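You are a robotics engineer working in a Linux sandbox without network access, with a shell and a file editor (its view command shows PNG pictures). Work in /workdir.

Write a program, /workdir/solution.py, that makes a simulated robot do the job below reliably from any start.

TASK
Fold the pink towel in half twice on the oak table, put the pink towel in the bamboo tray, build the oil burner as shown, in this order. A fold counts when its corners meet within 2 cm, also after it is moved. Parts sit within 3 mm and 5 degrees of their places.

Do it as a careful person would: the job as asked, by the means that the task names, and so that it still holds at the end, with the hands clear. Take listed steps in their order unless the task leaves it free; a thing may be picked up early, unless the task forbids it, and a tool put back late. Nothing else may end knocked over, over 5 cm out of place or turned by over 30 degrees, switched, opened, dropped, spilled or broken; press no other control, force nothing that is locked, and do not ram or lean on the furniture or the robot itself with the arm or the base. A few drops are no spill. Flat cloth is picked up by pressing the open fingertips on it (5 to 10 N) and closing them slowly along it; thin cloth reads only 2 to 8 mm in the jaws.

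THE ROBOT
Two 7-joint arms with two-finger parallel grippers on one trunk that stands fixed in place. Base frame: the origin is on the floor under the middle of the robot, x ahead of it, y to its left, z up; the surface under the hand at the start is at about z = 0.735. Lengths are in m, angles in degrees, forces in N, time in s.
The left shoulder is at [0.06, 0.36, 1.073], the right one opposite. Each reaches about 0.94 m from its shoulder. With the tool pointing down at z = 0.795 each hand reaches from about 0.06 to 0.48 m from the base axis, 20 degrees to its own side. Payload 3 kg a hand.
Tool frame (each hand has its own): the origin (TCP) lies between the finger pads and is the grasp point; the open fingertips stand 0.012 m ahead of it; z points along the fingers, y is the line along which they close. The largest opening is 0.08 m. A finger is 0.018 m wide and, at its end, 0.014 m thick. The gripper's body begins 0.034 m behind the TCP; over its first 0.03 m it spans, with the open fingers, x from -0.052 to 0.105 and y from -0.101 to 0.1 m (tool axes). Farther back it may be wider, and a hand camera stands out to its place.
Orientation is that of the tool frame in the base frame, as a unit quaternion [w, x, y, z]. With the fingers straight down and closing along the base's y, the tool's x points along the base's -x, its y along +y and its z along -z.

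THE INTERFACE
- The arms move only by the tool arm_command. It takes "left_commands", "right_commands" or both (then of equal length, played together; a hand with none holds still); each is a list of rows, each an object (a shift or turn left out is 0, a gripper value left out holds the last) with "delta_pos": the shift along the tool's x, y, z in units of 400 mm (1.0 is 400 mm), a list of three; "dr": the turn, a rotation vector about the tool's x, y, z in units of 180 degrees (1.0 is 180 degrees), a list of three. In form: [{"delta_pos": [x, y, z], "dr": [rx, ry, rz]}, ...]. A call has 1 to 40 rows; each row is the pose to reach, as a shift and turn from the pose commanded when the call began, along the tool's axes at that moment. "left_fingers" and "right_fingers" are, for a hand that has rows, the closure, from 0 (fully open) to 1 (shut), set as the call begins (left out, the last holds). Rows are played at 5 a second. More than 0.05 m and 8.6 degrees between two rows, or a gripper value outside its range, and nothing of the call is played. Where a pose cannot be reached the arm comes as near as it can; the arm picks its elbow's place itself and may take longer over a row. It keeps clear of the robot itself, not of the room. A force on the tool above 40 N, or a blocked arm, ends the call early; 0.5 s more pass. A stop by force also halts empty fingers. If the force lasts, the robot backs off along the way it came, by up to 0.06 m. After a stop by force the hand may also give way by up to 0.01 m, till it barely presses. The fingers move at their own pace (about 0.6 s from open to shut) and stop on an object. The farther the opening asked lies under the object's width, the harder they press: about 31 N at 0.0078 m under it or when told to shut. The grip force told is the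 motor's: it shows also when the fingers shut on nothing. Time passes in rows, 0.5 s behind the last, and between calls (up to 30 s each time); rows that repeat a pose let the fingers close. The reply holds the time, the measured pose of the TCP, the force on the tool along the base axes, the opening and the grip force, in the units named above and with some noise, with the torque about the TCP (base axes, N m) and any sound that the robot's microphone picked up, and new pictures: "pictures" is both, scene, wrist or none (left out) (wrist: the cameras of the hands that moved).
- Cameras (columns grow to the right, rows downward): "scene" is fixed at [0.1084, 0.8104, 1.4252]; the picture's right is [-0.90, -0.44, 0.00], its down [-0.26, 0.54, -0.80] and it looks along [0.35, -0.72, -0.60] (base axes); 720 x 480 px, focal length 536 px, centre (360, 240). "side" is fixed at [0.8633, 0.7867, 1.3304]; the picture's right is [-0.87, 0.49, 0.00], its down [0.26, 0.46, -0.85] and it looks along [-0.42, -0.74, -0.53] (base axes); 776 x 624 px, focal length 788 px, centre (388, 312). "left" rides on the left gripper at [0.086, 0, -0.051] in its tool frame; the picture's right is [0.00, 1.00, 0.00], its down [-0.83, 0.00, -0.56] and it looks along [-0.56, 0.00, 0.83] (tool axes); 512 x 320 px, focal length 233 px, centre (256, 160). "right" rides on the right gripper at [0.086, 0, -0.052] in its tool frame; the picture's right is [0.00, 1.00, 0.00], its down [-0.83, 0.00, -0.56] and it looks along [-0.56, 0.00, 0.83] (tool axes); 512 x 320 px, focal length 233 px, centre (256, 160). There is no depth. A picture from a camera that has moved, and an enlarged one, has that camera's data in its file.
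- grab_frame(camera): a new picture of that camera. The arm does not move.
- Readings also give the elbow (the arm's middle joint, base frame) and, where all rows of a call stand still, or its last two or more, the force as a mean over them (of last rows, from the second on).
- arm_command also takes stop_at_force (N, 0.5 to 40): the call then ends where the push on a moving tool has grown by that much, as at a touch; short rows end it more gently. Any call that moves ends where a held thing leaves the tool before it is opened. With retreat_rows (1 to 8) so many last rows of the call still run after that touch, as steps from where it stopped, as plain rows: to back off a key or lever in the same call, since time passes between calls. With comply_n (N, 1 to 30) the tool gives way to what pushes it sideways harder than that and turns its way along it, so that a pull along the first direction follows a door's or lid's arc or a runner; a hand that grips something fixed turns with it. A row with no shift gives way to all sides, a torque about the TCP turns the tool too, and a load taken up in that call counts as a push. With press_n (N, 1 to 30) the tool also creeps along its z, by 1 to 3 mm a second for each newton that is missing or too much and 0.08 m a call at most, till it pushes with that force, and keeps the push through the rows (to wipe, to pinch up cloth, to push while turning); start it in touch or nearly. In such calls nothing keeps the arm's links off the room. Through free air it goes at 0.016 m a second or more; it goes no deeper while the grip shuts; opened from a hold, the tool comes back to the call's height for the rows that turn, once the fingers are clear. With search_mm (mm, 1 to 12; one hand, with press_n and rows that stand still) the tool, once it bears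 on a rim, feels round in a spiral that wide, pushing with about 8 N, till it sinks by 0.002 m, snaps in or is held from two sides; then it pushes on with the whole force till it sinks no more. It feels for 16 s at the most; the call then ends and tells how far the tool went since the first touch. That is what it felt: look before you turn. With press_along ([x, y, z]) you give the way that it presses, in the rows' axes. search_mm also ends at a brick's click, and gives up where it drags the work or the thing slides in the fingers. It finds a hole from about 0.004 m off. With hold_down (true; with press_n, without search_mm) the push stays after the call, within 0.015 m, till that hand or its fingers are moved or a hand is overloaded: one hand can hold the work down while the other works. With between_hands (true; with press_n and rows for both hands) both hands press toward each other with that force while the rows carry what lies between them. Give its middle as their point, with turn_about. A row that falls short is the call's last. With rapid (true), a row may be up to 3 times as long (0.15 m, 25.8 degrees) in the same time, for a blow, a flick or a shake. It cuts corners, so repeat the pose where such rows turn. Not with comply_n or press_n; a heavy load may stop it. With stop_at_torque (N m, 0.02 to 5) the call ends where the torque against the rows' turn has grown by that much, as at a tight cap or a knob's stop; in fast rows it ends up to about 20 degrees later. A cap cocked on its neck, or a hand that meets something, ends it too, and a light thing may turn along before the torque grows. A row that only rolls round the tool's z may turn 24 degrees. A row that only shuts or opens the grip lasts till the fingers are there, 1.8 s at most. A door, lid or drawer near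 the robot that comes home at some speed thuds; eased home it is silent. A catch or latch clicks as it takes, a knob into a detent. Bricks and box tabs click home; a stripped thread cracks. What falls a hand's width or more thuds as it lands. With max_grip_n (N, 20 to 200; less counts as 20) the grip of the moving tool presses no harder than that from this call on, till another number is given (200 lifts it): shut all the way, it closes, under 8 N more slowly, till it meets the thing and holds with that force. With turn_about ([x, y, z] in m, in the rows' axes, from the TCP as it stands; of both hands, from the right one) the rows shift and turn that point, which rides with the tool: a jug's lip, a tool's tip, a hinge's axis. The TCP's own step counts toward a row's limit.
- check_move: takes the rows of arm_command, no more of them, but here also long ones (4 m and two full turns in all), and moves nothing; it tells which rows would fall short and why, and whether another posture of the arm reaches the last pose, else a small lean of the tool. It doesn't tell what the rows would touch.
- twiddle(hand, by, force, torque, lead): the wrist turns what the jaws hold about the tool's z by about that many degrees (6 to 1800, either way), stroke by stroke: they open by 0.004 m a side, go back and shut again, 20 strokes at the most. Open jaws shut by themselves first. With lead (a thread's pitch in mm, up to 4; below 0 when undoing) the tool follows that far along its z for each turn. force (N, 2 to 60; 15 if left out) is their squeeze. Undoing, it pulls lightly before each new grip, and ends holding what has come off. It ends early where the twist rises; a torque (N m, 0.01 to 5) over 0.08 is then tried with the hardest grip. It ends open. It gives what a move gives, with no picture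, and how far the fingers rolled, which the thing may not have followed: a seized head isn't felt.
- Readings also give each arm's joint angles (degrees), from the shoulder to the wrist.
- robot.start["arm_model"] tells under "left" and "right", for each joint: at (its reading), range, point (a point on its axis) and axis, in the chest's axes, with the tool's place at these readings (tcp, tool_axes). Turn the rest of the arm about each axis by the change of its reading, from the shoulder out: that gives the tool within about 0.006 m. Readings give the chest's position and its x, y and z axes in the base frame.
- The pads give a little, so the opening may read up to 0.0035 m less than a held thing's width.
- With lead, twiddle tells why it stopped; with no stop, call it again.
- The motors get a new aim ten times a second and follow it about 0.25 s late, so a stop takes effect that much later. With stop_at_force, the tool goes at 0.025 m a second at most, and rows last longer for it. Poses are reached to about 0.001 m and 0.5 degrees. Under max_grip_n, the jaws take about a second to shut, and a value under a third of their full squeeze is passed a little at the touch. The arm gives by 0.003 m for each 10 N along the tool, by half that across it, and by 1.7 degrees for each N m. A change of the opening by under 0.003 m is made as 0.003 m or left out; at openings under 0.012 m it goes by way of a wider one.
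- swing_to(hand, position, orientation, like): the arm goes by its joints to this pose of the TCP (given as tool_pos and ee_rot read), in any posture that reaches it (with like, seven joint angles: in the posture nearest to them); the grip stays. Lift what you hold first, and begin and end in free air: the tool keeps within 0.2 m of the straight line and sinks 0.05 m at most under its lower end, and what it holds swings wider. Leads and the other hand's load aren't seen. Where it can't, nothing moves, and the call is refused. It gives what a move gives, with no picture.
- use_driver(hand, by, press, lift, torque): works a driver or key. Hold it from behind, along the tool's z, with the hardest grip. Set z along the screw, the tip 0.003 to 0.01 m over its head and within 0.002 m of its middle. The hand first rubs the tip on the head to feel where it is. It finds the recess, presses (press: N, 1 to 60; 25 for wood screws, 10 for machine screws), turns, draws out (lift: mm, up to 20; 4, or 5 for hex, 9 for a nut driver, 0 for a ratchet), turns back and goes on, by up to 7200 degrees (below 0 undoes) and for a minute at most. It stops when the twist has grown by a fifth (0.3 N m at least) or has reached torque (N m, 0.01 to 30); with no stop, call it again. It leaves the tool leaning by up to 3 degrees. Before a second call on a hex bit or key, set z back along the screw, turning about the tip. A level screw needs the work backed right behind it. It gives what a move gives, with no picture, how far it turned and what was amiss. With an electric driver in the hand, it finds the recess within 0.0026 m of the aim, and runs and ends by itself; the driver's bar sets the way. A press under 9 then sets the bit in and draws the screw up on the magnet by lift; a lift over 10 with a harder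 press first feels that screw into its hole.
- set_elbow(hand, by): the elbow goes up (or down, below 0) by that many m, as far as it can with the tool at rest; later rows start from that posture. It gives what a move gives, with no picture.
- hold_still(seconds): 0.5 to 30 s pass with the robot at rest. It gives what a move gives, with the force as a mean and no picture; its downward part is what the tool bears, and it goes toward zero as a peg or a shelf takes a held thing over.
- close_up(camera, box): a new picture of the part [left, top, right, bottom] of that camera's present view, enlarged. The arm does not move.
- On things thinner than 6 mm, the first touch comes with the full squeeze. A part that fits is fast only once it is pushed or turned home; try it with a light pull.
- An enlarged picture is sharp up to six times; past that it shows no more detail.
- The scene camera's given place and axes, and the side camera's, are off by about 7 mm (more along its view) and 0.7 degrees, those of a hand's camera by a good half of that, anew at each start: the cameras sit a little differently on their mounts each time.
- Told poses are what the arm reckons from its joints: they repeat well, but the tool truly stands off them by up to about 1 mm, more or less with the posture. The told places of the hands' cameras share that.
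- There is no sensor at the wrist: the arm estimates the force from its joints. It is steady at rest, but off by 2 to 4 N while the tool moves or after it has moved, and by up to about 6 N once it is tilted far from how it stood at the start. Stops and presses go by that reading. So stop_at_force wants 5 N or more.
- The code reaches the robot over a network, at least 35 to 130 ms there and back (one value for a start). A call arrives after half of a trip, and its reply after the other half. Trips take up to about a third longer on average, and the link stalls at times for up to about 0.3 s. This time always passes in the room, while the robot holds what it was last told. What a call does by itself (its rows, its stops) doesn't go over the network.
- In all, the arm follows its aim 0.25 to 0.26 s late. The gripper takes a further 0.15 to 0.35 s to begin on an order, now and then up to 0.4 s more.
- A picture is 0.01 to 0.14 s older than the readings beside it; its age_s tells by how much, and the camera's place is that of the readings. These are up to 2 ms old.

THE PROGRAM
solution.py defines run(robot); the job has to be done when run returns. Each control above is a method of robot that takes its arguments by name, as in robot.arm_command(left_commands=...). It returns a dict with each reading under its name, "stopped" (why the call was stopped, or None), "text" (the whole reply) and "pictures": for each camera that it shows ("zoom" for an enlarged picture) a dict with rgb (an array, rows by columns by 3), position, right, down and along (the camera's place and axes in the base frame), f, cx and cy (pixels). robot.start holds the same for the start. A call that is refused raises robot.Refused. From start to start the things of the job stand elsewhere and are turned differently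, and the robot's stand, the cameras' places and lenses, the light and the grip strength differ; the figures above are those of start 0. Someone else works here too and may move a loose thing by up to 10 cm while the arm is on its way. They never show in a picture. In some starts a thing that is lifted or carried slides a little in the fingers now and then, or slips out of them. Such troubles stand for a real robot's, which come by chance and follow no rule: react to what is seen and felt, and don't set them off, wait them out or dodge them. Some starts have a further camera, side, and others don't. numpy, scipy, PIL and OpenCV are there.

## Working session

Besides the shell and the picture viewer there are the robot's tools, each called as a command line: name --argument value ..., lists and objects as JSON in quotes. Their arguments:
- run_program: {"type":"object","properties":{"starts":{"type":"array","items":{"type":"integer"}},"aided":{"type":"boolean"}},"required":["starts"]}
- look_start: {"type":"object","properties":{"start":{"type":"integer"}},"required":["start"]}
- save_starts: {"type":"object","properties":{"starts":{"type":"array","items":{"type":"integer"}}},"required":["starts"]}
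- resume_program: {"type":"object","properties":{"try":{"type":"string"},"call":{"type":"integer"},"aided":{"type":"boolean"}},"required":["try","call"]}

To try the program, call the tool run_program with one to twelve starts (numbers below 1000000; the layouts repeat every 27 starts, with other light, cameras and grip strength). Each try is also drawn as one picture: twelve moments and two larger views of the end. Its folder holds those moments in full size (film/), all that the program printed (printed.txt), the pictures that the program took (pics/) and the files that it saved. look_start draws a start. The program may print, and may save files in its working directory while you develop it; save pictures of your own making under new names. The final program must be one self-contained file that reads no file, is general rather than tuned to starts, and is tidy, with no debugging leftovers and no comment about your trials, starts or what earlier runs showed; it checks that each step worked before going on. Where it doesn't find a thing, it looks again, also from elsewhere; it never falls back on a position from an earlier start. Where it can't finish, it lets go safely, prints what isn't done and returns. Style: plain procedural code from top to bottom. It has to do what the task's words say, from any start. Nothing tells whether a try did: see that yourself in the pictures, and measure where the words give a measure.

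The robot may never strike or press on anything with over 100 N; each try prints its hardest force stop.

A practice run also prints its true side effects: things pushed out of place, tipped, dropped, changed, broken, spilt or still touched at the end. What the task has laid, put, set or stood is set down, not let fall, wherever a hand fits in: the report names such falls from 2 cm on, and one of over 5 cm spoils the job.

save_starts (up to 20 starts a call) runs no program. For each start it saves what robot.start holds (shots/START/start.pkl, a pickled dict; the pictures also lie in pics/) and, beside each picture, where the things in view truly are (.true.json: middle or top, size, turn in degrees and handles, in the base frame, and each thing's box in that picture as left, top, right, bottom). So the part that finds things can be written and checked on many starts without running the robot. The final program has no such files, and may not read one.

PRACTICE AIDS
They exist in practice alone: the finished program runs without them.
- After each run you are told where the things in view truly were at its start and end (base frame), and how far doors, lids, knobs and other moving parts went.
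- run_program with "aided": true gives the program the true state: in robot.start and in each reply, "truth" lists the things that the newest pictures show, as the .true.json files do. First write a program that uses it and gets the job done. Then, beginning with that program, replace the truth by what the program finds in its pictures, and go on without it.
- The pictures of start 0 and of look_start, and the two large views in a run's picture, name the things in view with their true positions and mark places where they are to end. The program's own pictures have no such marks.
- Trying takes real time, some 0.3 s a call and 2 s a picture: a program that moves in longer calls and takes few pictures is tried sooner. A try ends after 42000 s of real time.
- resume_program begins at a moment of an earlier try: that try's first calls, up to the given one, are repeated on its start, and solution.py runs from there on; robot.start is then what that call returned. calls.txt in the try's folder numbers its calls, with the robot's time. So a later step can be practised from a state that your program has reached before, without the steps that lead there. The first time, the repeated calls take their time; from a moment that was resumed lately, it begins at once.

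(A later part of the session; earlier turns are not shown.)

```bash
cd /workdir && cat src/c_see.py src/d_fit.py; ls dev; cat runs/088_start216/pics/196_left.json
```

```text
# ---------------------------------------------------------------- cameras

def project(view, points):
    d = np.asarray(points, float) - view['position']
    depth = np.maximum(d @ view['along'], 1e-3)
    return np.stack([view['cx'] + view['f'] * (d @ view['right']) / depth,
                     view['cy'] + view['f'] * (d @ view['down']) / depth], -1)


def rays(view, pixels):
    pixels = np.asarray(pixels, float)
    return (view['along'] + (pixels[..., :1] - view['cx']) / view['f'] * view['right']
            + (pixels[..., 1:] - view['cy']) / view['f'] * view['down'])


def locate(view, pixels, z):
    """Where the rays through these pixels meet the level z."""
    ray = rays(view, pixels)
    return view['position'] + ray * (z - view['position'][2]) / np.minimum(ray[..., 2:], -1e-3)


def sample(image, pixels):
    """The image's values at pixels (any shape by 2); NaN outside it."""
    flat = np.asarray(pixels, np.float32).reshape(-1, 2) - 0.5
    count = len(flat)
    grid = np.pad(flat, ((0, -count % 512), (0, 0))).reshape(-1, 512, 2)
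    values = cv2.remap(image, grid, None, cv2.INTER_LINEAR, borderValue=(np.nan,) * 4)
    return values.reshape(-1, *image.shape[2:])[:count].reshape(*np.shape(pixels)[:-1], *image.shape[2:])


def fill_hull(mask, view, points):
    cv2.fillConvexPoly(mask, cv2.convexHull(project(view, points).round().astype(np.int32)), 1)


def finger_mask(view):
    """The pixels that the fingers hide."""
    p, R = view['tool']
    mask = np.zeros(view['rgb'].shape[:2], np.uint8)
    for side in (-1, 1):
        corners = [(x * wide, side * (view['gap'] / 2 + y), z) for z, wide, thick in ((0.013, 0.0105, 0.0155), (-0.04, 0.014, 0.03))
                   for x in (-1, 1) for y in (-0.0015, thick)]
        fill_hull(mask, view, p + np.array(corners) @ R.T)
    return mask > 0


def on_table(points, margin=0.0):
    depth, across = points[..., 0] - world['front'], points[..., 1] - world['middle']
    return (depth > margin) & (depth < 0.68 - margin) & (np.abs(across) < 0.6 - margin)


def pixel_grid(view):
    rows, columns = view['rgb'].shape[:2]
    return np.stack(np.meshgrid(np.arange(columns) + 0.5, np.arange(rows) + 0.5), -1)


# ---------------------------------------------------------------- seeing the towel

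def washed_out(picture):
    """The share of a picture that is over-exposed."""
    return (picture['rgb'][..., 1] > 250).mean()


def pinkness(view):
    """How pink each pixel is; more is made of it where glare has washed the colour out."""
    r, g, b = cv2.split(cv2.GaussianBlur(view['rgb'].astype(np.float32), (0, 0), 0.8))
    glare = np.clip((r - 248) / 6, 0, 1) * np.clip((g - 185) / 35, 0, 1)
    pink = (1 + glare) * (r - g - np.maximum(1.3 * (g - b), 0.6 * (b - g))) / (r + 30)
    return np.maximum(pink, np.minimum(7 * glare * (pink - 0.005), 0.2 * np.sign(pink))) if washed_out(view) > 0.2 else pink


def towel_mask(view):
    pink = pinkness(view)
    pink[~on_table(locate(view, pixel_grid(view), TABLE), -0.05)] = -1
    core = ndimage.binary_opening(pink > max(0.09, 0.55 * ndimage.minimum_filter(pink, 11).max()), iterations=2)
    if not core.any():
        return core
    labels, count = ndimage.label(ndimage.binary_opening(pink > 0.45 * np.median(pink[core])))
    body = ndimage.binary_fill_holes(labels == 1 + np.argmax(ndimage.sum(core, labels, range(1, count + 1))))
    level = ndimage.maximum_filter(ndimage.median_filter(pink, 3), 7) / 2 - 0.04
    return ndimage.binary_erosion(body, iterations=2) | ndimage.binary_dilation(body, iterations=2) & (pink > level)


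def towel_outline(view, z=TABLE + 0.003):
    """The towel's outline, counter-clockwise in steps of 2 mm, or None; also whether all of it is in view."""
    mask = towel_mask(view)
    if mask.sum() < 300:
        return None, False
    hidden = finger_mask(view)
    hidden[[0, -1]] = hidden[:, [0, -1]] = True
    whole = not (ndimage.binary_dilation(mask, iterations=2) & hidden).any()
    fine = cv2.resize(cv2.GaussianBlur(mask.astype(np.float32), (0, 0), 0.7), None, fx=3, fy=3) > 0.45
    contour = max(cv2.findContours(fine.astype(np.uint8), cv2.RETR_EXTERNAL, cv2.CHAIN_APPROX_NONE)[0], key=len)
    points = locate(view, (contour[:, 0] + 0.5) / 3, z)
    points = ndimage.uniform_filter1d(points, 7, axis=0, mode='wrap')
    if signed_area(points) < 0:
        points = points[::-1]
    run = np.r_[0, np.cumsum(np.linalg.norm(np.diff(points, axis=0), axis=1))]
    steps = np.arange(0, run[-1], 0.002)
    return np.stack([np.interp(steps, run, points[:, k]) for k in range(3)], 1), whole


def signed_area(points):
    x, y = points[:, 0], points[:, 1]
    return float(x @ np.roll(y, -1) - y @ np.roll(x, -1)) / 2


def turning(edge, reach):
    """By how many degrees an outline turns left at each point, seen over this many steps to either side."""
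    a, b = edge - np.roll(edge, reach, 0), np.roll(edge, -reach, 0) - edge
    return np.degrees(np.arctan2(a[:, 0] * b[:, 1] - a[:, 1] * b[:, 0], (a * b).sum(1)))


def outline_corners(edge):
    """Convex corners of an outline as (index, how much like a corner of flat cloth it is)."""
    near, far = turning(edge, 5), turning(edge, 16)
    peaks = np.nonzero((near + far == ndimage.maximum_filter1d(near + far, 31, mode='wrap')) & (far > 40))[0]
    return [(i, min(near[i], far[i], 80) / 80 - max(0, abs(near[i] - far[i]) - 12) / 80 - max(0, far[i] - 110) / 60) for i in peaks]


def sharp_corners(edge):
    """The corners of an outline that look like the towel's own, the likeliest first."""
    corners = [] if edge is None else outline_corners(edge)
    return [index for index, score in sorted(corners, key=lambda corner: -corner[1]) if score > 0.6]


def corner_at(edge, index):
    """The tip of a corner, where its two sides meet, and the directions of the next side and the one before."""
    sides = [edge[(index + way * np.arange(3, 18)) % len(edge)] for way in (1, -1)]
    ahead, behind = (unit(side[8:].mean(0) - side[:7].mean(0)) for side in sides)
    middles = [side.mean(0) for side in sides]
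    run = np.linalg.lstsq(np.stack([ahead, -behind], 1), middles[1] - middles[0], rcond=None)[0][0]
    tip = middles[0] + run * ahead
    return (tip if apart(tip, edge[index]) < 0.008 else edge[index]), ahead, behind


def corner_near(edge, guess, reach):
    """The outline's corner that is nearest to a guess, or None."""
    corners = [] if edge is None else [index for index, _ in outline_corners(edge) if apart(edge[index], guess) < reach]
    return corner_at(edge, min(corners, key=lambda index: apart(edge[index], guess))) if corners else None


def box_of(edge):
    """The smallest rectangle round an outline (corners from the near right on), its sides and how full it is."""
    corners = cv2.boxPoints(cv2.minAreaRect(edge[:, :2].astype(np.float32) * 1000)) / 1000
    corners = np.array(sorted((at(p, TABLE) for p in corners), key=lambda p: bearing(p - at(corners.mean(0), TABLE))))
    sides = sorted(apart(corners[1], corners[k]) for k in (0, 2))
    return corners, sides[::-1], signed_area(edge) / np.prod(sides)


def hem_pairs(edge):
    """Pairs of corners that may end one hem, the likeliest first, as (score, first index, second index)."""
    corners, pairs = outline_corners(edge), []
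    for i, first in corners:
        for j, second in corners:
            run = np.roll(edge, -i, 0)[:(j - i) % len(edge) + 1]
            length = apart(edge[i], edge[j])
            if 0.15 < length < 0.42:
                bulge = np.abs(np.cross(run - edge[i], unit(edge[j] - edge[i]))[:, 2]).max()
                detour = len(run) * 0.002 / length - 1
                across = abs(edge[i, 1] - edge[j, 1])
                pairs.append((first + second + 2 * length + 4 * across - 12 * bulge - 2 * detour, i, j))
    return sorted(pairs, reverse=True)


# ---------------------------------------------------------------- fitting shapes to edges

def channel(view, weights):
    """A mix of the colours, smoothed a little."""
    return cv2.GaussianBlur(view['rgb'].astype(np.float32) @ np.array(weights, np.float32), (0, 0), 0.6)


def circle(centre, radius, count=40):
    """Points of a level circle and its direction at each; a radius under 0 makes it a hole."""
    out = ring((0, 0, 0), 1, count)
    return centre + abs(radius) * out, np.sign(radius) * np.cross(UP, out)


def line(a, b, count=12):
    return np.linspace(a, b, count), np.tile(unit(np.subtract(b, a)), (count, 1))


def joined(*curves):
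    return tuple(np.concatenate(part) for part in zip(*curves))


def rounded(centre, yaw, length, width, radius):
    """The outline of a level rectangle with round corners."""
    corners, curves = rectangle(centre, yaw, length - 2 * radius, width - 2 * radius), []
    for k in range(4):
        out = np.array([heading(yaw + 90 * k + angle) for angle in np.linspace(0, 90, 2 + int(radius / 0.004))])
        a, b = corners[k], corners[(k + 1) % 4]
        curves += [(a + radius * out, np.cross(UP, out)),
                   line(a + radius * out[-1], b + radius * out[-1], int(apart(a, b) / 0.007))]
    return joined(*curves)


def cylinder(foot, radius, low, high, eye):
    """What is seen of an upright cylinder: the near arc of its foot, its two sides and its top."""
    toward = bearing(eye - foot)
    half = np.degrees(np.arccos(min(radius / max(apart(eye, foot), 1e-6), 0.99)))
    near = np.array([heading(toward + angle) for angle in np.linspace(-half, half, 14)])
    arc, count = foot + UP * low + radius * near, 2 + int((high - low) / 0.004)
    return [(arc, np.cross(UP, near)), *(line(p, p + UP * (high - low), count) for p in arc[[0, -1]]),
            circle(foot + UP * high, radius)]


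def tones(view):
    """The picture on a log scale, with NaN where the fingers or parts in the way hide it."""
    image = np.log(cv2.GaussianBlur(view['rgb'].astype(np.float32), (0, 0), 0.6) + 25)
    if 'gap' in view:
        hidden = finger_mask(view).astype(np.uint8)
        for kind, foot in view.get('in the way', []):
            ends = [ring(foot + UP * z, PARTS[kind]['radius'] + 0.003) for z in (0.006, PARTS[kind]['height'])]
            fill_hull(hidden, view, np.concatenate(ends))
        image[hidden > 0] = np.nan
    return image


def edge_score(view, image, edges, span, shifts=ORIGIN):
    """How well the picture's edges follow the curves (0 to 1), for each shift of them."""
    points, along = edges
    tangent = project(view, points + 1e-4 * along) - project(view, points)
    tangent *= span / np.linalg.norm(tangent, axis=1, keepdims=True)
    pixels = project(view, points + shifts)
    across, beside = (np.linalg.norm(sample(image, pixels - d) - sample(image, pixels + d), axis=-1)
                      for d in (tangent[:, ::-1] * (1, -1), tangent))
    fit = (across - beside) / np.sqrt(across ** 2 + beside ** 2 + 0.15 ** 2)
    return np.nansum(fit, -1) / np.sqrt(len(points) * np.maximum(np.isfinite(fit).sum(-1), 1))


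def shift_grid(reach, rise=0.0):
    steps, levels = np.arange(-reach, reach + 1e-5, 0.001), np.arange(-rise, rise + 1e-5, 0.001)
    return np.stack(np.meshgrid(steps, steps, levels), -1).reshape(-1, 1, 3)


def climb(score, start, steps):
    """The parameters near start with the best score, and that score."""
    best = optimize.minimize(lambda x: -score(start + x * steps), np.zeros(len(steps)), method='Nelder-Mead', options=dict(
        initial_simplex=np.vstack([np.zeros(len(steps)), np.eye(len(steps))]), xatol=0.03, fatol=1e-3))
    return start + best.x * steps, -best.fun


def fit_shape(view, shape, place, reach, yaws=(0,)):
    """Fit shape(place, yaw) to a picture, within reach of a place. Returns the place, the yaw and the score."""
    image, shifts = tones(view), shift_grid(reach)
    scores = np.array([edge_score(view, image, shape(place, yaw), 1.5, shifts) for yaw in yaws])
    turn, shift = np.unravel_index(np.argmax(scores), scores.shape)
    best, score = climb(lambda x: edge_score(view, image, shape(at(x, place[2]), x[2]), 0.8),
                        at(place + shifts[shift, 0], yaws[turn]), np.array([0.0007, 0.0007, 0.7]))
    return at(best, place[2]), best[2], score


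def part_edges(kind, foot, eye):
    if kind == 'tealight':
        return circle(foot + UP * 0.016, 0.019)
    if kind == 'dish':
        return joined(*cylinder(foot, 0.0288, 0.0075, 0.021, eye))
    if kind == 'chimney':
        return joined(*cylinder(foot, 0.029, 0, 0.068, eye), circle(foot + UP * 0.068, 0.0248))
    return joined(*cylinder(foot, 0.0122, 0.0005, 0.033, eye)[:3], *cylinder(foot, 0.0094, 0.045, 0.0603, eye)[1:])


def fit_part(view, kind, foot, reach):
    foot, _, score = fit_shape(view, lambda place, yaw: part_edges(kind, place, view['position']), foot, reach)
    return foot, score


def fit_lying(view, kind, place, reach, yaws):
    """Fit a bottle or the chimney on its side. Returns the place under its middle, the yaw of its top and the score."""
    pieces = [(0.012, 0.001, 0.0355), (0.0092, 0.0445, 0.0605)] if kind == 'bottle' else [(0.029, 0, 0.068)]

    def edges(middle, yaw):
        R, foot = down(yaw, -90), middle + PARTS[kind]['radius'] * UP - PARTS[kind]['height'] / 2 * heading(yaw)
        tubes = [cylinder(ORIGIN, *piece, (view['position'] - foot) @ R) for piece in pieces]
        sides = [side for tube in tubes for side in tube[1:3]]
        ends = [(tube[0][0][2:12], tube[0][1][2:12]) for tube in tubes]
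        top = ends[-1][0] + UP * (pieces[-1][2] - pieces[-1][1]), ends[-1][1]
        points, along = joined(*sides, *sides, *ends, top)
        return foot + points @ R.T, along @ R.T

    return fit_shape(view, edges, place, reach, yaws)


def base_edges(centre, yaw):
    return joined(rounded(centre, yaw, 0.17, 0.0796, 0.0375), circle(centre, -0.0297),
                  *(circle(centre + side * 0.06 * heading(yaw), -0.0132, 24) for side in (-1, 1)))


def pad_edges(opening):
    """The outlines of the two dark finger pads in the tool frame."""
    edges = np.array([[(9, 1, 9.4), (9, 6, 9.4)], [(9, 9.2, 7.4), (9, 8.6, -4.1)], [(7, 8.6, -5.1), (-7, 8.6, -5.1)],
                      [(-9, 6, -5.1), (-9, 1, -5.1)], [(0, -3.7, 0.5), (2, -3.7, 3)]]) / 1000 + (0, opening / 2, 0)
    return joined(*(line(b, a, 8) for a, b in edges), *(line(a, b, 8) for a, b in edges * (1, -1, 1)))


def mounted(picture, tool, mount):
    """The picture of a hand's camera, placed by the tool's pose and the camera's mount (x, y, z, roll)."""
    p, R = tool
    along = unit([-0.5623, 0, 0.8269])
    right = Rotation.from_rotvec(along * mount[3]).apply([0, 1, 0])
    return dict(picture, tool=tool, position=p + R @ mount[:3], along=R @ along, right=R @ right, down=R @ np.cross(along, right))


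def fit_mount(picture, opening):
    """Where the camera sits on its hand, from the place of the finger pads in its picture, and the fit's score."""
    image, edges, tool = tones(picture), pad_edges(opening), (ORIGIN, np.eye(3))
    shifts = shift_grid(0.014, 0.014)
    scores = edge_score(mounted(picture, tool, np.r_[CAMERA, 0]), image, edges, 1.5, shifts)
    return climb(lambda mount: edge_score(mounted(picture, tool, mount), image, edges, 0.8),
                 np.r_[CAMERA - shifts[np.argmax(scores), 0], 0], np.array([0.0005, 0.0005, 0.0005, 0.005]))


# ---------------------------------------------------------------- searching the table

def table_map(z):
    x, y = np.meshgrid(np.arange(0.1, 1.2, CELL), np.arange(-0.8, 0.8, CELL), indexing='ij')
    return np.stack([x, y, np.full_like(x, z)], -1)


def hidden_mask(view):
    """The pixels that show the fingers or the leaflet."""
    mask = finger_mask(view).astype(np.uint8)
    if 'leaflet' in world:
        sheet = leaflet_points(0.01)
        sheet = sheet[(sheet - view['position']) @ view['along'] > 0.02]
        if len(sheet):
            fill_hull(mask, view, sheet)
    return mask > 0


def from_above(views, weights, z):
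    """A colour mix of each view as a map of the level z; NaN where the view shows nothing of it."""
    grid = table_map(z)
    return np.array([sample(np.where(hidden_mask(view), np.nan, channel(view, weights)), project(view, grid)) for view in views])


def seen_mean(maps):
    return np.nansum(maps, 0) / np.maximum(np.isfinite(maps).sum(0), 1)


def match(maps, shape, yaws=(0,)):
    """For each place on the map, how well the maps fall across the outline shape(yaw), and the best yaw."""
    slopes = np.array([np.gradient(cv2.GaussianBlur(level, (5, 5), 0.9)) for level in maps])
    slopes = seen_mean(slopes / np.sqrt((slopes ** 2).sum(1, keepdims=True) + 3 ** 2)).astype(np.float32)
    scores = []
    for yaw in yaws:
        points, along = shape(yaw)
        cells = np.round(points[:, :2] / CELL).astype(int)
        half = np.abs(cells).max(0)
        kernel = np.zeros((*(2 * half + 1), 2), np.float32)
        np.add.at(kernel, tuple((cells + half).T), np.cross(UP, along)[:, :2] / len(points))
        scores.append(sum(cv2.filter2D(slopes[k], -1, kernel[..., k], borderType=cv2.BORDER_CONSTANT) for k in (0, 1)))
    return np.max(scores, 0), np.array(yaws, float)[np.argmax(scores, 0)]


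def find_shape(views, weights, z, shape, yaws=(0,), margin=0.0):
    """The place, yaw and score of the best match of a level outline, with its middle this far from the table's edges."""
    score, yaw = match(from_above(views, weights, z), shape, yaws)
    grid = table_map(z)
    if 'front' in world:
        score[~on_table(grid, margin)] = -1
    best = np.unravel_index(np.argmax(score), score.shape)
    return grid[best], yaw[best], score[best]


def table_edges(yaw):
    """The table's front edge and the near halves of its sides, round the middle of the front edge."""
    a, b, c, d = np.array([(0.4, 0.61, 0), (-0.01, 0.61, 0), (-0.01, -0.61, 0), (0.4, -0.61, 0)])
    return joined(line(a, b, 40), line(b, c, 80), line(c, d, 40))


def leaflet_edge(yaw):
    return line(0.21 * heading(yaw + 90), -0.21 * heading(yaw + 90), 60)


def tray_edges(yaw):
    return rounded(ORIGIN, yaw, 0.27, 0.22, 0.012)


def bamboo_edges(yaw):
    inner, along = rounded(ORIGIN, yaw, 0.268, 0.214, 0.01)
    return joined(rounded(ORIGIN, yaw, 0.284, 0.23, 0.015), (inner, -along))
# ---------------------------------------------------------------- measuring the fold

def wedge_scores(view, p, ways, shifts, span):
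    """How well the picture shows a corner with sides that run these two ways, for each shift from p."""
    image = tones(view)
    return np.min([np.max([edge_score(view, image, line(p + 0.002 * heading(yaw), p + 0.025 * heading(yaw), 16), span, shifts)
                           for yaw in bearing(way) + np.arange(-20, 21, 4)], 0) for way in ways], 0)


def sight_line(view, p, heights, other, edge):
    """The points at these heights that one view shows at p, and the other one within the towel's outline."""
    points = np.array([locate(view, project(view, p), z) for z in heights])
    contour = project(other, edge).astype(np.float32)
    within = np.array([cv2.pointPolygonTest(contour, tuple(pixel), True) for pixel in project(other, points)])
    return points[within >= min(0, within.max())]


def top_corner(view, start, ways):
    """The top layer's corner: the innermost of the corners that show near start."""
    shifts = shift_grid(0.025) + 0.013 * sum(ways)
    scores = wedge_scores(view, start, ways, shifts, 1.5).reshape(51, 51)
    peaks = shifts[((scores == ndimage.maximum_filter(scores, 7)) & (scores >= min(0.55, 0.8 * scores.max()))).ravel(), 0]
    return start + max(peaks, key=lambda shift: shift @ sum(ways), default=ORIGIN)


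def corner_spread(close, above, guess, ways, level):
    """How far apart the corners of the layers lie, from a close, slanted picture and one from above."""
    views, inward = (close, above), sum(ways)
    edges = [towel_outline(view, level + z)[0] for view, z in zip(views, (0.008, 0.014))]
    marks = [[] if edge is None else marks_near(edge, guess, 0.045) for edge in edges]
    if not all(map(len, marks)):
        return 1.0
    tips = [[near[np.argmin(near @ (a + 0.4 * b))] for a, b in (ways, ways[::-1])] for near in marks]
    first, turns = tips[0][0], turning(edges[0], 3)
    tips[0] += [p for p in edges[0][(turns > 40) & (turns == ndimage.maximum_filter1d(turns, 5, mode='wrap'))]
                if apart(p, first) < 0.06 and (p - first) @ (ways[0] - ways[1]) > 0]
    heights = level + np.arange(0.003, 0.045, 0.001)
    ray = sight_line(close, top_corner(close, at(first, level + 0.019), ways), heights[7:], above, edges[1])
    corners = [ray[np.argmax(wedge_scores(above, ray[0], ways, (ray - ray[0])[:, None], 1.0))]]
    for k, highest in enumerate((level + 0.01, max(corners[0][2], level + 0.02))):
        corners += [min(sight_line(views[k], p, heights[heights <= highest], views[1 - k], edges[1 - k]), key=lambda q: q @ inward)
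                    for p in tips[k]]
    spread = max(apart(a, b) for a in corners for b in corners)
    note_spread(spread)  # DEV
    return spread


aid.py
b1.py
c0.py
c1.py
c10.py
c11.py
c12.py
c2.py
c3.py
c4.py
c5.py
c6.py
c7.py
c8.py
c9.py
calls.py
col.py
crop.py
devlib.py
e1.py
e10.py
e11.py
e12.py
e13.py
e14.py
e2.py
e3.py
e4.py
e5.py
e6.py
e7.py
e8.py
e9.py
edit.py
f1.py
f2.py
f3.py
f4.py
f5.py
final.py
free.py
full.sh
g1.py
g10.py
g11.py
g2.py
g3.py
g4.py
g5.py
g6.py
g7.py
g8.py
g9.py
h2.py
heaps.py
hooks.py
k1.py
kit.py
l1.py
l2.py
l3.py
l4.py
l5.py
l6.py
l7.py
l8.py
l9.py
lay.py
layouts.py
lg.sh
lib0.py
lint.py
loop.py
m1.py
m10.py
m2.py
m3.py
m4.py
m5.py
m6.py
m7.py
m8.py
m9.py
mk.sh
mont.py
n1.py
nob.py
off.py
p1.py
p10.py
p11.py
p12.py
p13.py
p14.py
p2.py
p3.py
p4.py
p5.py
p6.py
p7.py
p8.py
p9.py
pk.py
q1.py
q2.py
q3.py
r1.py
r10.py
r11.py
r2.py
r3.py
r4.py
r5.py
r6.py
r7.py
r8.py
r9.py
res.py
room.py
s1.py
shear.py
show.py
st.py
sum.sh
t1.py
t10.py
t2.py
t3.py
t4.py
t5.py
t6.py
t7.py
t8.py
t9.py
tab.py
tl.py
top.py
ts.sh
tt.py
unaided.sh
x.sh
x1.py
x10.py
x11.py
x12.py
x2.py
x3.py
x4.py
x5.py
x6.py
x7.py
x8.py
x9.py
y1.py
z1.py
z2.py
z3.py
z4.py
z5.py
z6.py
{"position": [0.3997, 0.336, 1.1273], "right": [0.0019, 1.0, -0.0016], "down": [0.997, -0.0017, 0.0775], "along": [0.0775, -0.0018, -0.997], "f": 233.4, "cx": 256.0, "cy": 160.0, "age_s": 0.113}
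```

```bash
cd /workdir && python3 - <<'E'
from PIL import Image
ids=[196,198,200,202,206,209,211,213]
W=Image.new('RGB',(1536,960))
for k,i in enumerate(ids):
    W.paste(Image.open(f'runs/088_start216/pics/{i}_left.png'),((k%3)*512,(k//3)*320))
W.save('tmp/m216.png')
E
```

```text
(no output)
```

View /workdir/tmp/m216.png

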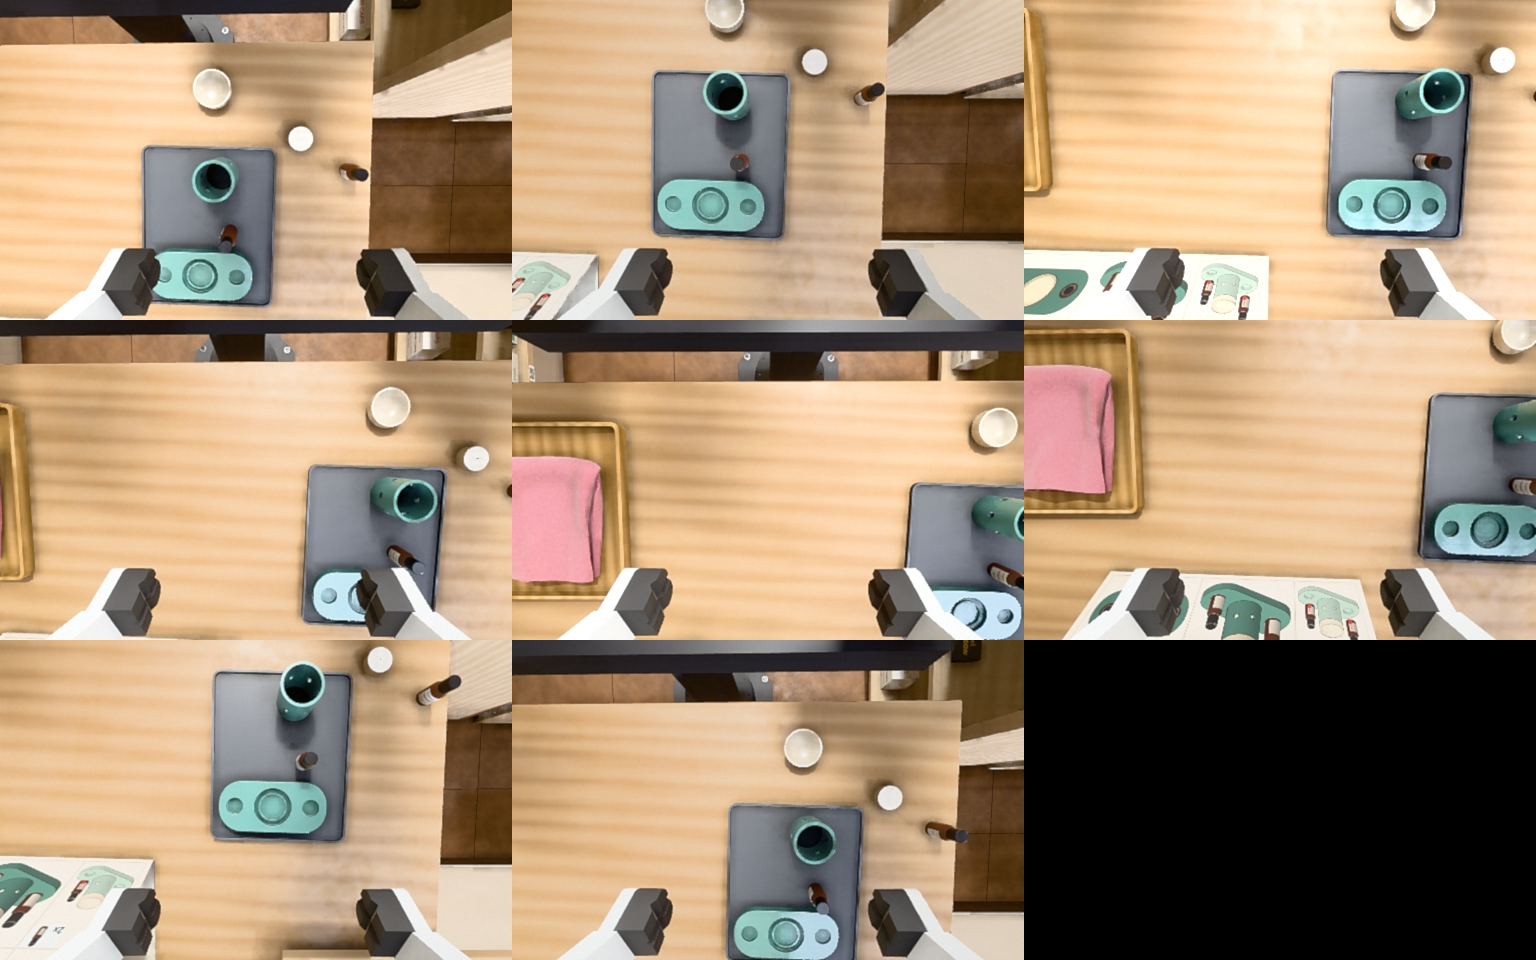

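```bash
cd /workdir && ls -t dev | head -8; cat dev/$(ls -t dev | grep -E '^l[0-9]' | head -1); cat dev/lib0.py | head -60; cat src/f_parts.py src/h_main.py
```

```text
l4.py
top.py
l9.py
hooks.py
l8.py
l7.py
l6.py
l5.py
exec(open('/workdir/dev/off.py').read()); exec(open('/workdir/src/f_parts.py').read())
import time,collections
def setup(n,stage):
    L=LAYOUTS[n]; g=lambda name:[t for t in L if t['name']==name]
    b=g('bamboo tray')[0]; b=np.array(b.get('top') or b['centre']); world.clear()
    world.update(bamboo=(at(b,.755),0),front=b[0]-.2,middle=b[1]+.345)
    l=g('oil burner leaflet'); world['leaflet']=(at(l[0]['centre']-.0965*heading(l[0]['yaw']+90),TABLE),l[0]['yaw']+90) if l else (np.array([b[0]+.25,b[1]+.35,TABLE]),0)
    t=g('burner parts tray')[0]; world['tray']=[at(t['centre'],TABLE+.009),t['yaw']]
    t=g('burner base')[0]; world['base']=(at(t['centre'],TABLE+.018),t['yaw'])
    world['parts']=[dict(kind=KIND[t['name']],foot=at(t['centre'],level_at(np.array(t['centre']))),lies=None,built=False) for t in L if t['name'] in KIND]
    if stage:
        for p in world['parts']:
            if p['kind']!='bottle': p.update(foot=seat_for(p['kind']),built=True)
    else:
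        c=np.array(g('pink towel')[0]['own_corners']); c=c[spatial.ConvexHull(c[:,:2]).vertices]; e=outline(c)
        h=np.concatenate([e.mean(0)+(e-e.mean(0))*s for s in np.arange(.2,1.01,.1)]); world['heap']=np.concatenate([h+UP*z for z in(.005,.025)])
if __name__=='__main__':
  rng=np.random.default_rng(int(sys.argv[1])); C=collections.Counter(); T=[]
  for n in range(27):
    for stage in (0,1):
      for k in (0,1):
        setup(n,stage); B=[p for p in world['parts'] if p['kind']=='bottle']
        if k>=len(B): continue
        p=B[k]; f0=p['foot']
        if stage==0 and f0[1]>world['bamboo'][0][1]+.128+LONG+.157: continue
        for _ in range(20):
            yaw=rng.uniform(0,360); f=f0+heading(yaw)*rng.uniform(.01,.05); yaw+=rng.normal()*25; f=at(f,level_at(f)); P=obstacles(p); P=P[P[:,2]<.78]
            if inside(P,f,yaw,.06,.024).max()<0 and on_table(f,.02): break
        p.update(foot=f,lies=yaw); t=time.time(); pl=plan_lying(p,(world["bamboo"][0][1]+.128+LONG+.2 if not stage else -1),bool(stage)); T.append(time.time()-t); tag=''
        if pl is None:
            world['parts']=[q for q in world['parts'] if q is p or q['built'] or apart(q['foot'],f)>.15]; pl=plan_lying(p,(world["bamboo"][0][1]+.128+LONG+.2 if not stage else -1),bool(stage)); tag='cleared '
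        r=tag+('none' if pl is None else pl[0][0]+(' cap' if pl[1][0][0]>0 else ' ends' if pl[1][2]>.05 else ' body')); C[stage,r]+=1
        if pl is None: print(n,stage,mm(f),round(yaw),'base',mm([inside(f,*world['base'],.17,.08)]),'rim',mm([inside(f,*world['tray'],.27,.22)]),'r',mm([apart(f,shoulder('left'))]),flush=True)
  print(sorted(C.items()),np.mean(T),max(T))
import numpy as np, cv2, pickle, time
from scipy.spatial.transform import Rotation as Rot, Slerp
S={}
HANDS=('left','right')
def down(yaw=0.0,pitch=0.0,roll=0.0):
    return (Rot.from_euler('z',yaw,degrees=True)*Rot.from_euler('y',180+pitch,degrees=True)*Rot.from_euler('x',roll,degrees=True)).as_matrix()
def note(r):
    if 'left_tool_pos' in r: S['now']=r
    if r.get('truth'): S['truth']=r['truth']
    return r
def pose(h):
    r=S['now']; w,x,y,z=r[h+'_ee_rot']
    return np.array(r[h+'_tool_pos']),Rot.from_quat([x,y,z,w]).as_matrix()
def rows_for(h,poses):
    p0,R0=pose(h)
    return [{'delta_pos':(R0.T@(p-p0)/.4).tolist(),'dr':(Rot.from_matrix(R0.T@R).as_rotvec()/np.pi).tolist()} for p,R in poses]
def line(a,b,n):
    rv=Rot.from_matrix(a[1].T@b[1]).as_rotvec()
    return [(a[0]+(b[0]-a[0])*k/n,a[1]@Rot.from_rotvec(rv*k/n).as_matrix()) for k in range(1,n+1)]
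def steps(a,b,step,turn=8):
    return max(1,int(np.ceil(max(np.linalg.norm(b[0]-a[0])/step,np.degrees(Rot.from_matrix(a[1].T@b[1]).magnitude())/turn))))
def play(paths,fingers=None,**kw):
    n=len(next(iter(paths.values())))
    for i in range(0,n,40):
        a={h+'_commands':rows_for(h,p[i:i+40]) for h,p in paths.items()}
        for h,v in (fingers or {}).items(): a[h+'_fingers']=float(v)
        r=note(S['robot'].arm_command(**a,**kw))
        if r['stopped']: print('STOP',r['stopped']); break
    return r
def move(goals,step=.04,fingers=None,rest=0,**kw):
    g={h:(np.array(v[0],float),pose(h)[1] if v[1] is None else v[1]) for h,v in goals.items()}
    n=max(steps(pose(h),g[h],step) for h in g)
    return play({h:line(pose(h),g[h],n)+[g[h]]*rest for h in g},fingers,**kw)
def grab(cam):
    r=S['robot'].grab_frame(camera=cam); note(r)
    p=r['pictures'][cam]; p['truth']=r.get('truth'); return p
def zoom(cam,box):
    r=S['robot'].close_up(camera=cam,box=[int(b) for b in box]); note(r)
    p=r['pictures']['zoom']; p['truth']=r.get('truth'); return p
def project(c,P):
    d=np.asarray(P,float)-c['position']; z=d@c['along']
    return np.stack([c['cx']+c['f']*(d@c['right'])/z,c['cy']+c['f']*(d@c['down'])/z],-1)
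def thing(n):
    return [t for t in S['truth'] if t['name']==n]
def short(r):
    return ' | '.join(f"{h[0]} p={r[h+'_tool_pos']} F={r[h+'_contact_force']} gap={r[h+'_finger_gap']} g={r[h+'_grip_force']}" for h in HANDS)+f" t={r['t']}"
def tow(tag='',cam='scene'):
    p=grab(cam); t=thing('pink towel')
    if not t: print(tag,'no towel'); return None
    t=t[0]; c=np.array(t['own_corners'])
    print(tag,'own',t['own_corners'],'open',t['lies_open'],'top',t['top_z'],'sides',np.round(np.linalg.norm(c-np.roll(c,-1,0),axis=1),3),{k:v for k,v in t.items() if k not in('name','centre','corners','top_z','own_corners','lies_open','box')})
    return c
# ---------------------------------------------------------------- handling the burner's parts

def grip_point(kind, foot, R):
    """Where the hand holds an upright part; a tilted hand holds it higher, to keep its fingertips clear."""
    shape = PARTS[kind]
    return foot + UP * (shape['height'] - shape['depth'] + 0.012 * (abs(R[2, 2]) - 1) + 0.009 * abs(R[2, 0]))


def jaws(kind, play_room):
    return min(0.08, 2 * (PARTS[kind]['held'] + play_room))


def grip_room(p, R, opening, shut, points):
    """The least room that the hand has while it comes down to a pose and closes its jaws."""
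    return min(*(clearance(p + UP * z, R, opening, points) for z in (0, 0.03, 0.06)), clearance(p, R, shut, points))


def best_yaw(hand, kind, foot, pitch, opening, points):
    """The orientation with the most room round a part, as (merit, orientation); the merit is below 0 if there is none."""
    options = [(-1, None)]
    for yaw in SIDE[hand] * np.arange(-220, 101, 10):
        R = down(yaw, pitch)
        p = grip_point(kind, foot, R)
        if max(strain(hand, p + UP * z, R) for z in (0, 0.06, 0.12)) < 0.005:
            room = grip_room(p, R, opening, jaws(kind, 0.002), points)
            options.append((-1 if room < 0.003 else 0.01 + min(room, 0.015) - abs(yaw + 40 * SIDE[hand]) * 2e-5 - abs(pitch) * 1e-4, R))
    return max(options, key=lambda option: option[0])


def plan_carry(part, goal):
    """A hand and its orientations for picking a part up and for setting it down at the goal, or None."""
    kind, points = part['kind'], obstacles(part)
    for hand in HANDS:
        plans = []
        for pitch in (0, 10, -10, 20, -20, 30, -30, 40):
            pick = best_yaw(hand, kind, part['foot'], pitch, jaws(kind, 0.012), points)
            put = best_yaw(hand, kind, goal, pitch, jaws(kind, 0.006), points)
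            if min(pick[0], put[0]) > 0:
                plans.append((pick[0] + put[0], pick[1], put[1]))
        if plans:
            return hand, *max(plans, key=lambda plan: plan[0])[1:]
    return None


def holds(hand, kind):
    return abs(gap(hand) - 2 * PARTS[kind]['held'] + 0.0015) < 0.004


def pick_up(part, hand, R):
    """Look closely at a part and grip it. False if it is not where it was."""
    kind = part['kind']
    park(OTHER[hand])
    travel({hand: (grip_point(kind, part['foot'], R) + UP * 0.06, R)}, 0.9, {hand: jaws(kind, 0.012)}, rest=1)
    foot, score = fit_part(snap(hand, 'pre ' + kind), kind, part['foot'], 0.014)
    note_fit('pre', kind, foot, score)  # DEV
    if score < 0.42:
        return False
    part['foot'], p = foot, grip_point(kind, foot, R)
    if move({hand: (p + UP * 0.035, R)}) and move({hand: (p, R)}, step=0.005, stop_at_force=8):
        foot, score = fit_part(snap(hand, 'at ' + kind), kind, foot, 0.002)
        note_fit('at', kind, foot, score)  # DEV
        if score > 0.35 and apart(foot, p) < 0.004:
            stay([hand], 1, {hand: 0}, max_grip_n=20)
            if holds(hand, kind):
                return True
            stay([hand], 1, {hand: jaws(kind, 0.012)})
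    rise([hand], 0.06)
    return False


def set_down(part, hand, R, foot, seated):
    """Lower the held part till it bears, feel for its seat if it stands high, and let go. Notes whether it sank home."""
    p = grip_point(part['kind'], foot, R)
    if move({hand: (p + UP * 0.015, R)}, step=0.01, rest=1):
        move({hand: (p - UP * 0.004, R)}, step=0.0015, stop_at_force=5)
    note_depth(hand, p)  # DEV
    if seated and pose(hand)[0][2] > p[2] + 0.003 and holds(hand, part['kind']):
        stay([hand], 3, press_n=6, search_mm=5, press_along=(R.T @ -UP).tolist())
        note_depth(hand, p)  # DEV
    part.update(foot=at(pose(hand)[0], foot[2]), home=seated and pose(hand)[0][2] < p[2] + 0.0035)
    stay([hand], 1, {hand: jaws(part['kind'], 0.006)})
    rise([hand], 0.05)


def carry(part, goal, seated=False):
    """Take a part to the place goal(). False if there is no way to; after a mishap the parts are found anew."""
    plan = plan_carry(part, goal())
    if plan is None:
        return False
    hand, pick, put = plan
    kind = part['kind']
    note_plan(part, plan)  # DEV
    if pick_up(part, hand, pick):
        over = grip_point(kind, goal(), put) + UP * 0.03
        if travel({hand: (over, put)}, pose(hand)[0][2] + 0.025, rest=1, load=part) and holds(hand, kind):
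            if not seated or find_seat(part, hand, put, goal):
                set_down(part, hand, put, goal(), seated)
                return True
        let_go(hand)
    take_stock()
    return True


def let_go(hand):
    """Open a hand, after lowering what it holds till it bears."""
    if 0.0015 < gap(hand) < 0.07 and state['now'][hand + '_grip_force'] > 8:
        p, R = pose(hand)
        move({hand: (at(p, TABLE + 0.015), R)}, step=0.003, stop_at_force=6)
    stay([hand], 1, {hand: min(0.08, gap(hand) + 0.02)})
    rise([hand], 0.05)


def free_spots(part, beyond):
    """Places left of y = beyond where a part can wait, the nearest first."""
    radius, points = extent(part), obstacles(part)
    points = points[points[:, 2] < 0.83]
    others = [other['foot'] for other in world['parts'] if other is not part]
    spots = [np.array([world['front'] + depth, world['middle'] + across, 0.0])
             for depth in np.arange(0.08, 0.5, 0.02) for across in np.arange(0.0, 0.55, 0.02)]
    spots = [at(p, level_at(p)) for p in spots
             if p[1] > beyond and strain('left', at(p, 0.83), down(-40)) == 0
             and np.linalg.norm((points - p)[:, :2], axis=1).min() > radius + 0.014
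             and inside(p, *world['base'], 0.17, 0.08) < -radius - 0.04 and all(apart(p, foot) > 0.085 for foot in others)]
    return sorted(spots, key=lambda p: apart(p, part['foot']))


def hold_on(grip, place, yaw):
    """The hand's pose for a grip (point, orientation, width) that is given for a part at the origin, at yaw 0."""
    turn = Rotation.from_euler('z', yaw, degrees=True).as_matrix()
    return place + turn @ grip[0], turn @ grip[1]


def body_grips(kind):
    """The grips that only carry a lying part, the best first: across its body, or a bottle from end to end."""
    if kind == 'chimney':
        return [((x, 0, 0.034), down(turn, pitch), 0.057)
                for x, pitch in ((0, 0), (0, 12), (0, -12), (0.02, 0), (-0.02, 0)) for turn in (0, 180)]
    pitches, grips = (0, 20, -12, 35, -25), []
    for z, skew, lean in ((0.016, 0, 0), (0.0185, 0, 0), (0.016, 15, 0), (0.016, -15, 0), (0.019, 0, 10), (0.019, 0, -10)):
        grips += [((-0.008, 0, z), leaned(down(skew + turn, pitch), (0, 1), lean), 0.024) for pitch in pitches for turn in (0, 180)]
    return grips + [((0, 0, z), down(turn, pitch), 0.06) for z in (0.016, 0.0185) for pitch in pitches for turn in (90, 270)]


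def can_hold(hand, grip, place, points, spare=0.0):
    """Whether the hand reaches a part at this place and yaw and has room there, with this much to spare."""
    p, R = hold_on(grip, *place)
    out, bend = spare * unit(at(p - shoulder(hand), 0)), 15 if abs(R[2, 0]) > 0.6 else 0
    return (all(strain(hand, q, R) < 0.003 and arm_shape(hand, q, R)[1] > bend + 600 * spare for q in (p + out, p - out + UP * 0.1))
            and grip_room(p + UP * spare, R, grip[2] + 0.02, grip[2], points + UP * spare) > 0.001 + spare)


def plan_lying(part, beyond, stand_up):
    """A hand, its grip on a lying part and the pose in which it lets go, or None.

    To stand it up, a slanted hand takes its top and swings it upright. Without room for that, it is first laid elsewhere."""
    shape, points, place = PARTS[part['kind']], obstacles(part), (part['foot'], part['lies'])
    top, z = shape['height'] - shape['depth'], max(0.0195, shape['radius'] + 0.002)
    lying = (top - shape['height'] / 2, 0, z), down(0, 50), 2 * shape['held']
    upright = (shape['radius'] - z, 0, top), down(0, -40), 2 * shape['held']
    spots = [spot for spot in free_spots(part, beyond)[::2] if spot[1] < world['middle'] + 0.45 or not stand_up]
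    for hand in HANDS:
        goals = places = [(spot, -yaw * SIDE[hand]) for spot in spots for yaw in (90, 60, 120, 30)]
        if stand_up:
            goals = [other for spare in (0.02, 0.008, 0.004) for other in places
                     if other[0][2] == TABLE and can_hold(hand, lying, other, points, spare)]
        plans = [(grip, grip, goals[:120]) for grip in body_grips(part['kind'])]
        if stand_up:
            plans.insert(0 if place[0][2] == TABLE else len(plans), (lying, upright, places))
        for take, leave, ends in plans:
            for end in ends if can_hold(hand, take, place, points) else ():
                if can_hold(hand, leave, end, points, 0.004):
                    return hand, take, hold_on(leave, *end)
    return None


def carry_lying(part, hand, grip, goal):
    """Take a lying part with this grip and set it down with the hand at the goal."""
    park(OTHER[hand])
    p, R = hold_on(grip, part['foot'], part['lies'])
    travel({hand: (p + UP * 0.06, R)}, 0.92, {hand: max(0.048, grip[2] + 0.02)}, rest=1)
    middle, yaw, score = fit_lying(snap(hand, 'lying'), part['kind'], part['foot'], 0.012, part['lies'] + np.arange(-12, 13, 3))
    note_lying(part, middle, yaw, score, grip, goal)  # DEV
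    p, R = hold_on(grip, middle, yaw)
    if score > 0.3 and move({hand: (p + UP * 0.04, R)}, openings={hand: grip[2] + 0.02}):
        move({hand: (p, R)}, step=0.004, stop_at_force=8)
        stay([hand], 1, {hand: 0}, max_grip_n=20)
        note_grip('raise', hand)  # DEV
        p, R = goal
        if abs(gap(hand) - grip[2]) < 0.003 and travel({hand: (p + UP * 0.015, R)}, 0.85, rest=2, load=part):
            move({hand: (p - UP * 0.006, R)}, step=0.0015, stop_at_force=5)
            note_depth(hand, p)  # DEV
            stay([hand], 2, {hand: grip[2] + 0.02})
        let_go(hand)
    travel({hand: (at(pose(hand)[0], 0.95), down(-40 * SIDE[hand]))}, 0.95)
    if wound_up(hand):
        unwind(hand)


def move_fallen(part, beyond, stand_up):
    """Move a part that lies on its side or, if there is no room to grip it, the nearest part that stands beside it."""
    plan = plan_lying(part, beyond, stand_up)
    if plan:
        return carry_lying(part, *plan)
    standing = [other for other in world['parts'] if not other['built'] and other['lies'] is None]
    for other in sorted(standing, key=lambda other: apart(other['foot'], part['foot']) - PARTS[other['kind']]['height']):
        spots = [spot for spot in free_spots(other, beyond) if apart(spot, part['foot']) > 0.17]
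        if apart(other['foot'], part['foot']) < 0.15 and any(carry(other, lambda: spot) for spot in spots[:40:3]):
            return
    raise Trouble('the ' + part['kind'] + ' has fallen over and cannot be gripped')


def set_aside(part, beyond):
    if part['lies'] is not None:
        move_fallen(part, beyond, False)
        take_stock()
    elif not any(carry(part, lambda: spot) for spot in free_spots(part, beyond)[:40:3]):
        raise Trouble('the ' + part['kind'] + ' cannot be moved')


def take_stock():
    """Find the parts anew. Those that have fallen over are stood up once the towel has left room for that."""
    for tries in range(11):
        find_parts()
        fallen = [part for part in world['parts'] if part['lies'] is not None]
        if not fallen or 'heap' in world:
            return
        if tries < 10:
            move_fallen(fallen[0], -1, True)
    raise Trouble('the ' + fallen[0]['kind'] + ' has fallen over and could not be stood up')


def make_room():
    """Move the parts that stand where the towel and the hands that fold it have to go."""
    def limit(part):
        return fold_place()[1] + LONG / 2 + extent(part) + (0.145 if PARTS[part['kind']]['height'] > 0.03 else 0.04)

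    for _ in range(12):
        in_the_way = [part for part in world['parts'] if part['foot'][1] < limit(part)
                      and part['foot'][0] - extent(part) < fold_place()[0] + 0.33]
        if not in_the_way:
            return
        part = max(in_the_way, key=lambda part: part['foot'][1])
        set_aside(part, limit(part) + (0.01 if part['lies'] is None else 0.025))
    raise Trouble('no room could be made for the towel')


# ---------------------------------------------------------------- building the burner

def seat_for(kind):
    """Where the foot of the next part of this kind belongs."""
    centre, yaw = world['base']
    if kind != 'bottle':
        return centre + UP * (0.0545 if kind == 'dish' else -0.006)
    taken = sum(part['built'] and part['kind'] == 'bottle' for part in world['parts'])
    return centre + (-0.06 if taken else 0.06) * heading(yaw) - UP * 0.006


def fit_base(view, part=None):
    """Refine the base's place from a picture, leaving out what the parts hide. True if it is seen there."""
    view = dict(view, **{'in the way': [(other['kind'], other['foot']) for other in world['parts'] if other['built'] or other is part]})
    centre, yaw, score = fit_shape(view, base_edges, world['base'][0], 0.012, world['base'][1] + np.arange(-6, 7, 3))
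    note_base(centre, yaw, score)  # DEV
    if score > 0.5:
        move_base(centre, yaw)
    return score > 0.25


def inspect_base(hand, part=None):
    """Look at the base from its long side, searching for it if it has moved. Returns the picture."""
    for _ in range(3):
        centre, yaw = world['base']
        yaws = sorted((yaw + 90 + turn for turn in (-360, -180, 0, 180)), key=lambda yaw: abs(yaw + 40 * SIDE[hand]))[:2]
        view = look_at(hand, centre, 0.2, 'base', [yaw + turn for turn in (0, 30, -30) for yaw in yaws], (0, -10, 45, -20))
        if fit_base(view, part):
            return view
        views = [view, look_at(hand, centre, 0.36, 'base')]
        move_base(*find_shape(views, TEAL, centre[2], lambda yaw: base_edges(ORIGIN, yaw), np.arange(-90, 90, 3))[:2])
    raise Trouble('the base of the oil burner was not found')


def find_seat(part, hand, R, goal):
    """With a part held over its seat, check the base's place once more and follow it. False if the part is lost."""
    kind = part['kind']
    part['foot'] = pose(hand)[0] - grip_point(kind, ORIGIN, R)
    if fit_base(snap(hand, 'over ' + kind), part):
        return True
    inspect_base(hand)
    return travel({hand: (grip_point(kind, goal(), R) + UP * 0.03, R)}, 0.85, rest=1, load=part) and holds(hand, kind)


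def sits(view, part, seat):
    """Whether a part sank home and is seen in its place. All but the tealight have a seat that centres them."""
    foot, score = fit_part(view, part['kind'], seat, 0.012)
    note_fit('seated', part['kind'], foot, score, seat)  # DEV
    return part.get('home') and score > 0.3 and apart(foot, seat) < (0.0025 if part['kind'] == 'tealight' else 0.006)


def build_in(kind):
    """Put one part of this kind in its place on the base and see that it sits."""
    for _ in range(6):
        part = min((part for part in world['parts'] if part['kind'] == kind and not part['built']),
                   key=lambda part: apart(part['foot'], seat_for(kind)))
        if not carry(part, lambda: seat_for(kind), seated=True):
            set_aside(part, -1)
        view = inspect_base('left', part)
        if any(part is other for other in world['parts']) and sits(view, part, seat_for(kind)):
            part.update(foot=seat_for(kind), built=True)
            return
    raise Trouble('the ' + kind + ' does not sit in its place')


def build_burner():
    take_stock()
    inspect_base('left')
    for kind in ORDER:
        build_in(kind)


# ---------------------------------------------------------------- the job

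def prepare():
    """Find everything on the table and clear the place for folding."""
    survey()
    find_parts()
    choose_place()
    edge = see_towel(fold_place(0.15), 0.38, 'heap')
    heap = np.concatenate([edge.mean(0) + (edge[::3] - edge.mean(0)) * share for share in np.arange(0.2, 1.01, 0.1)])
    world['heap'] = np.concatenate([heap + UP * z for z in (0.005, 0.025)])
    make_room()
    del world['heap']


def run(robot):
    state.update(robot=robot, now=robot.start)
    to_do = ['folding the towel and putting it in the tray', 'building the oil burner']
    try:
        prepare()
        fold_towel()
        to_do.pop(0)
        build_burner()
    except (Trouble, robot.Refused) as trouble:
        print('Not done: ' + '; '.join(to_do) + '. Reason:', trouble)
        for hand in HANDS:
            let_go(hand)
    park(*HANDS)
```

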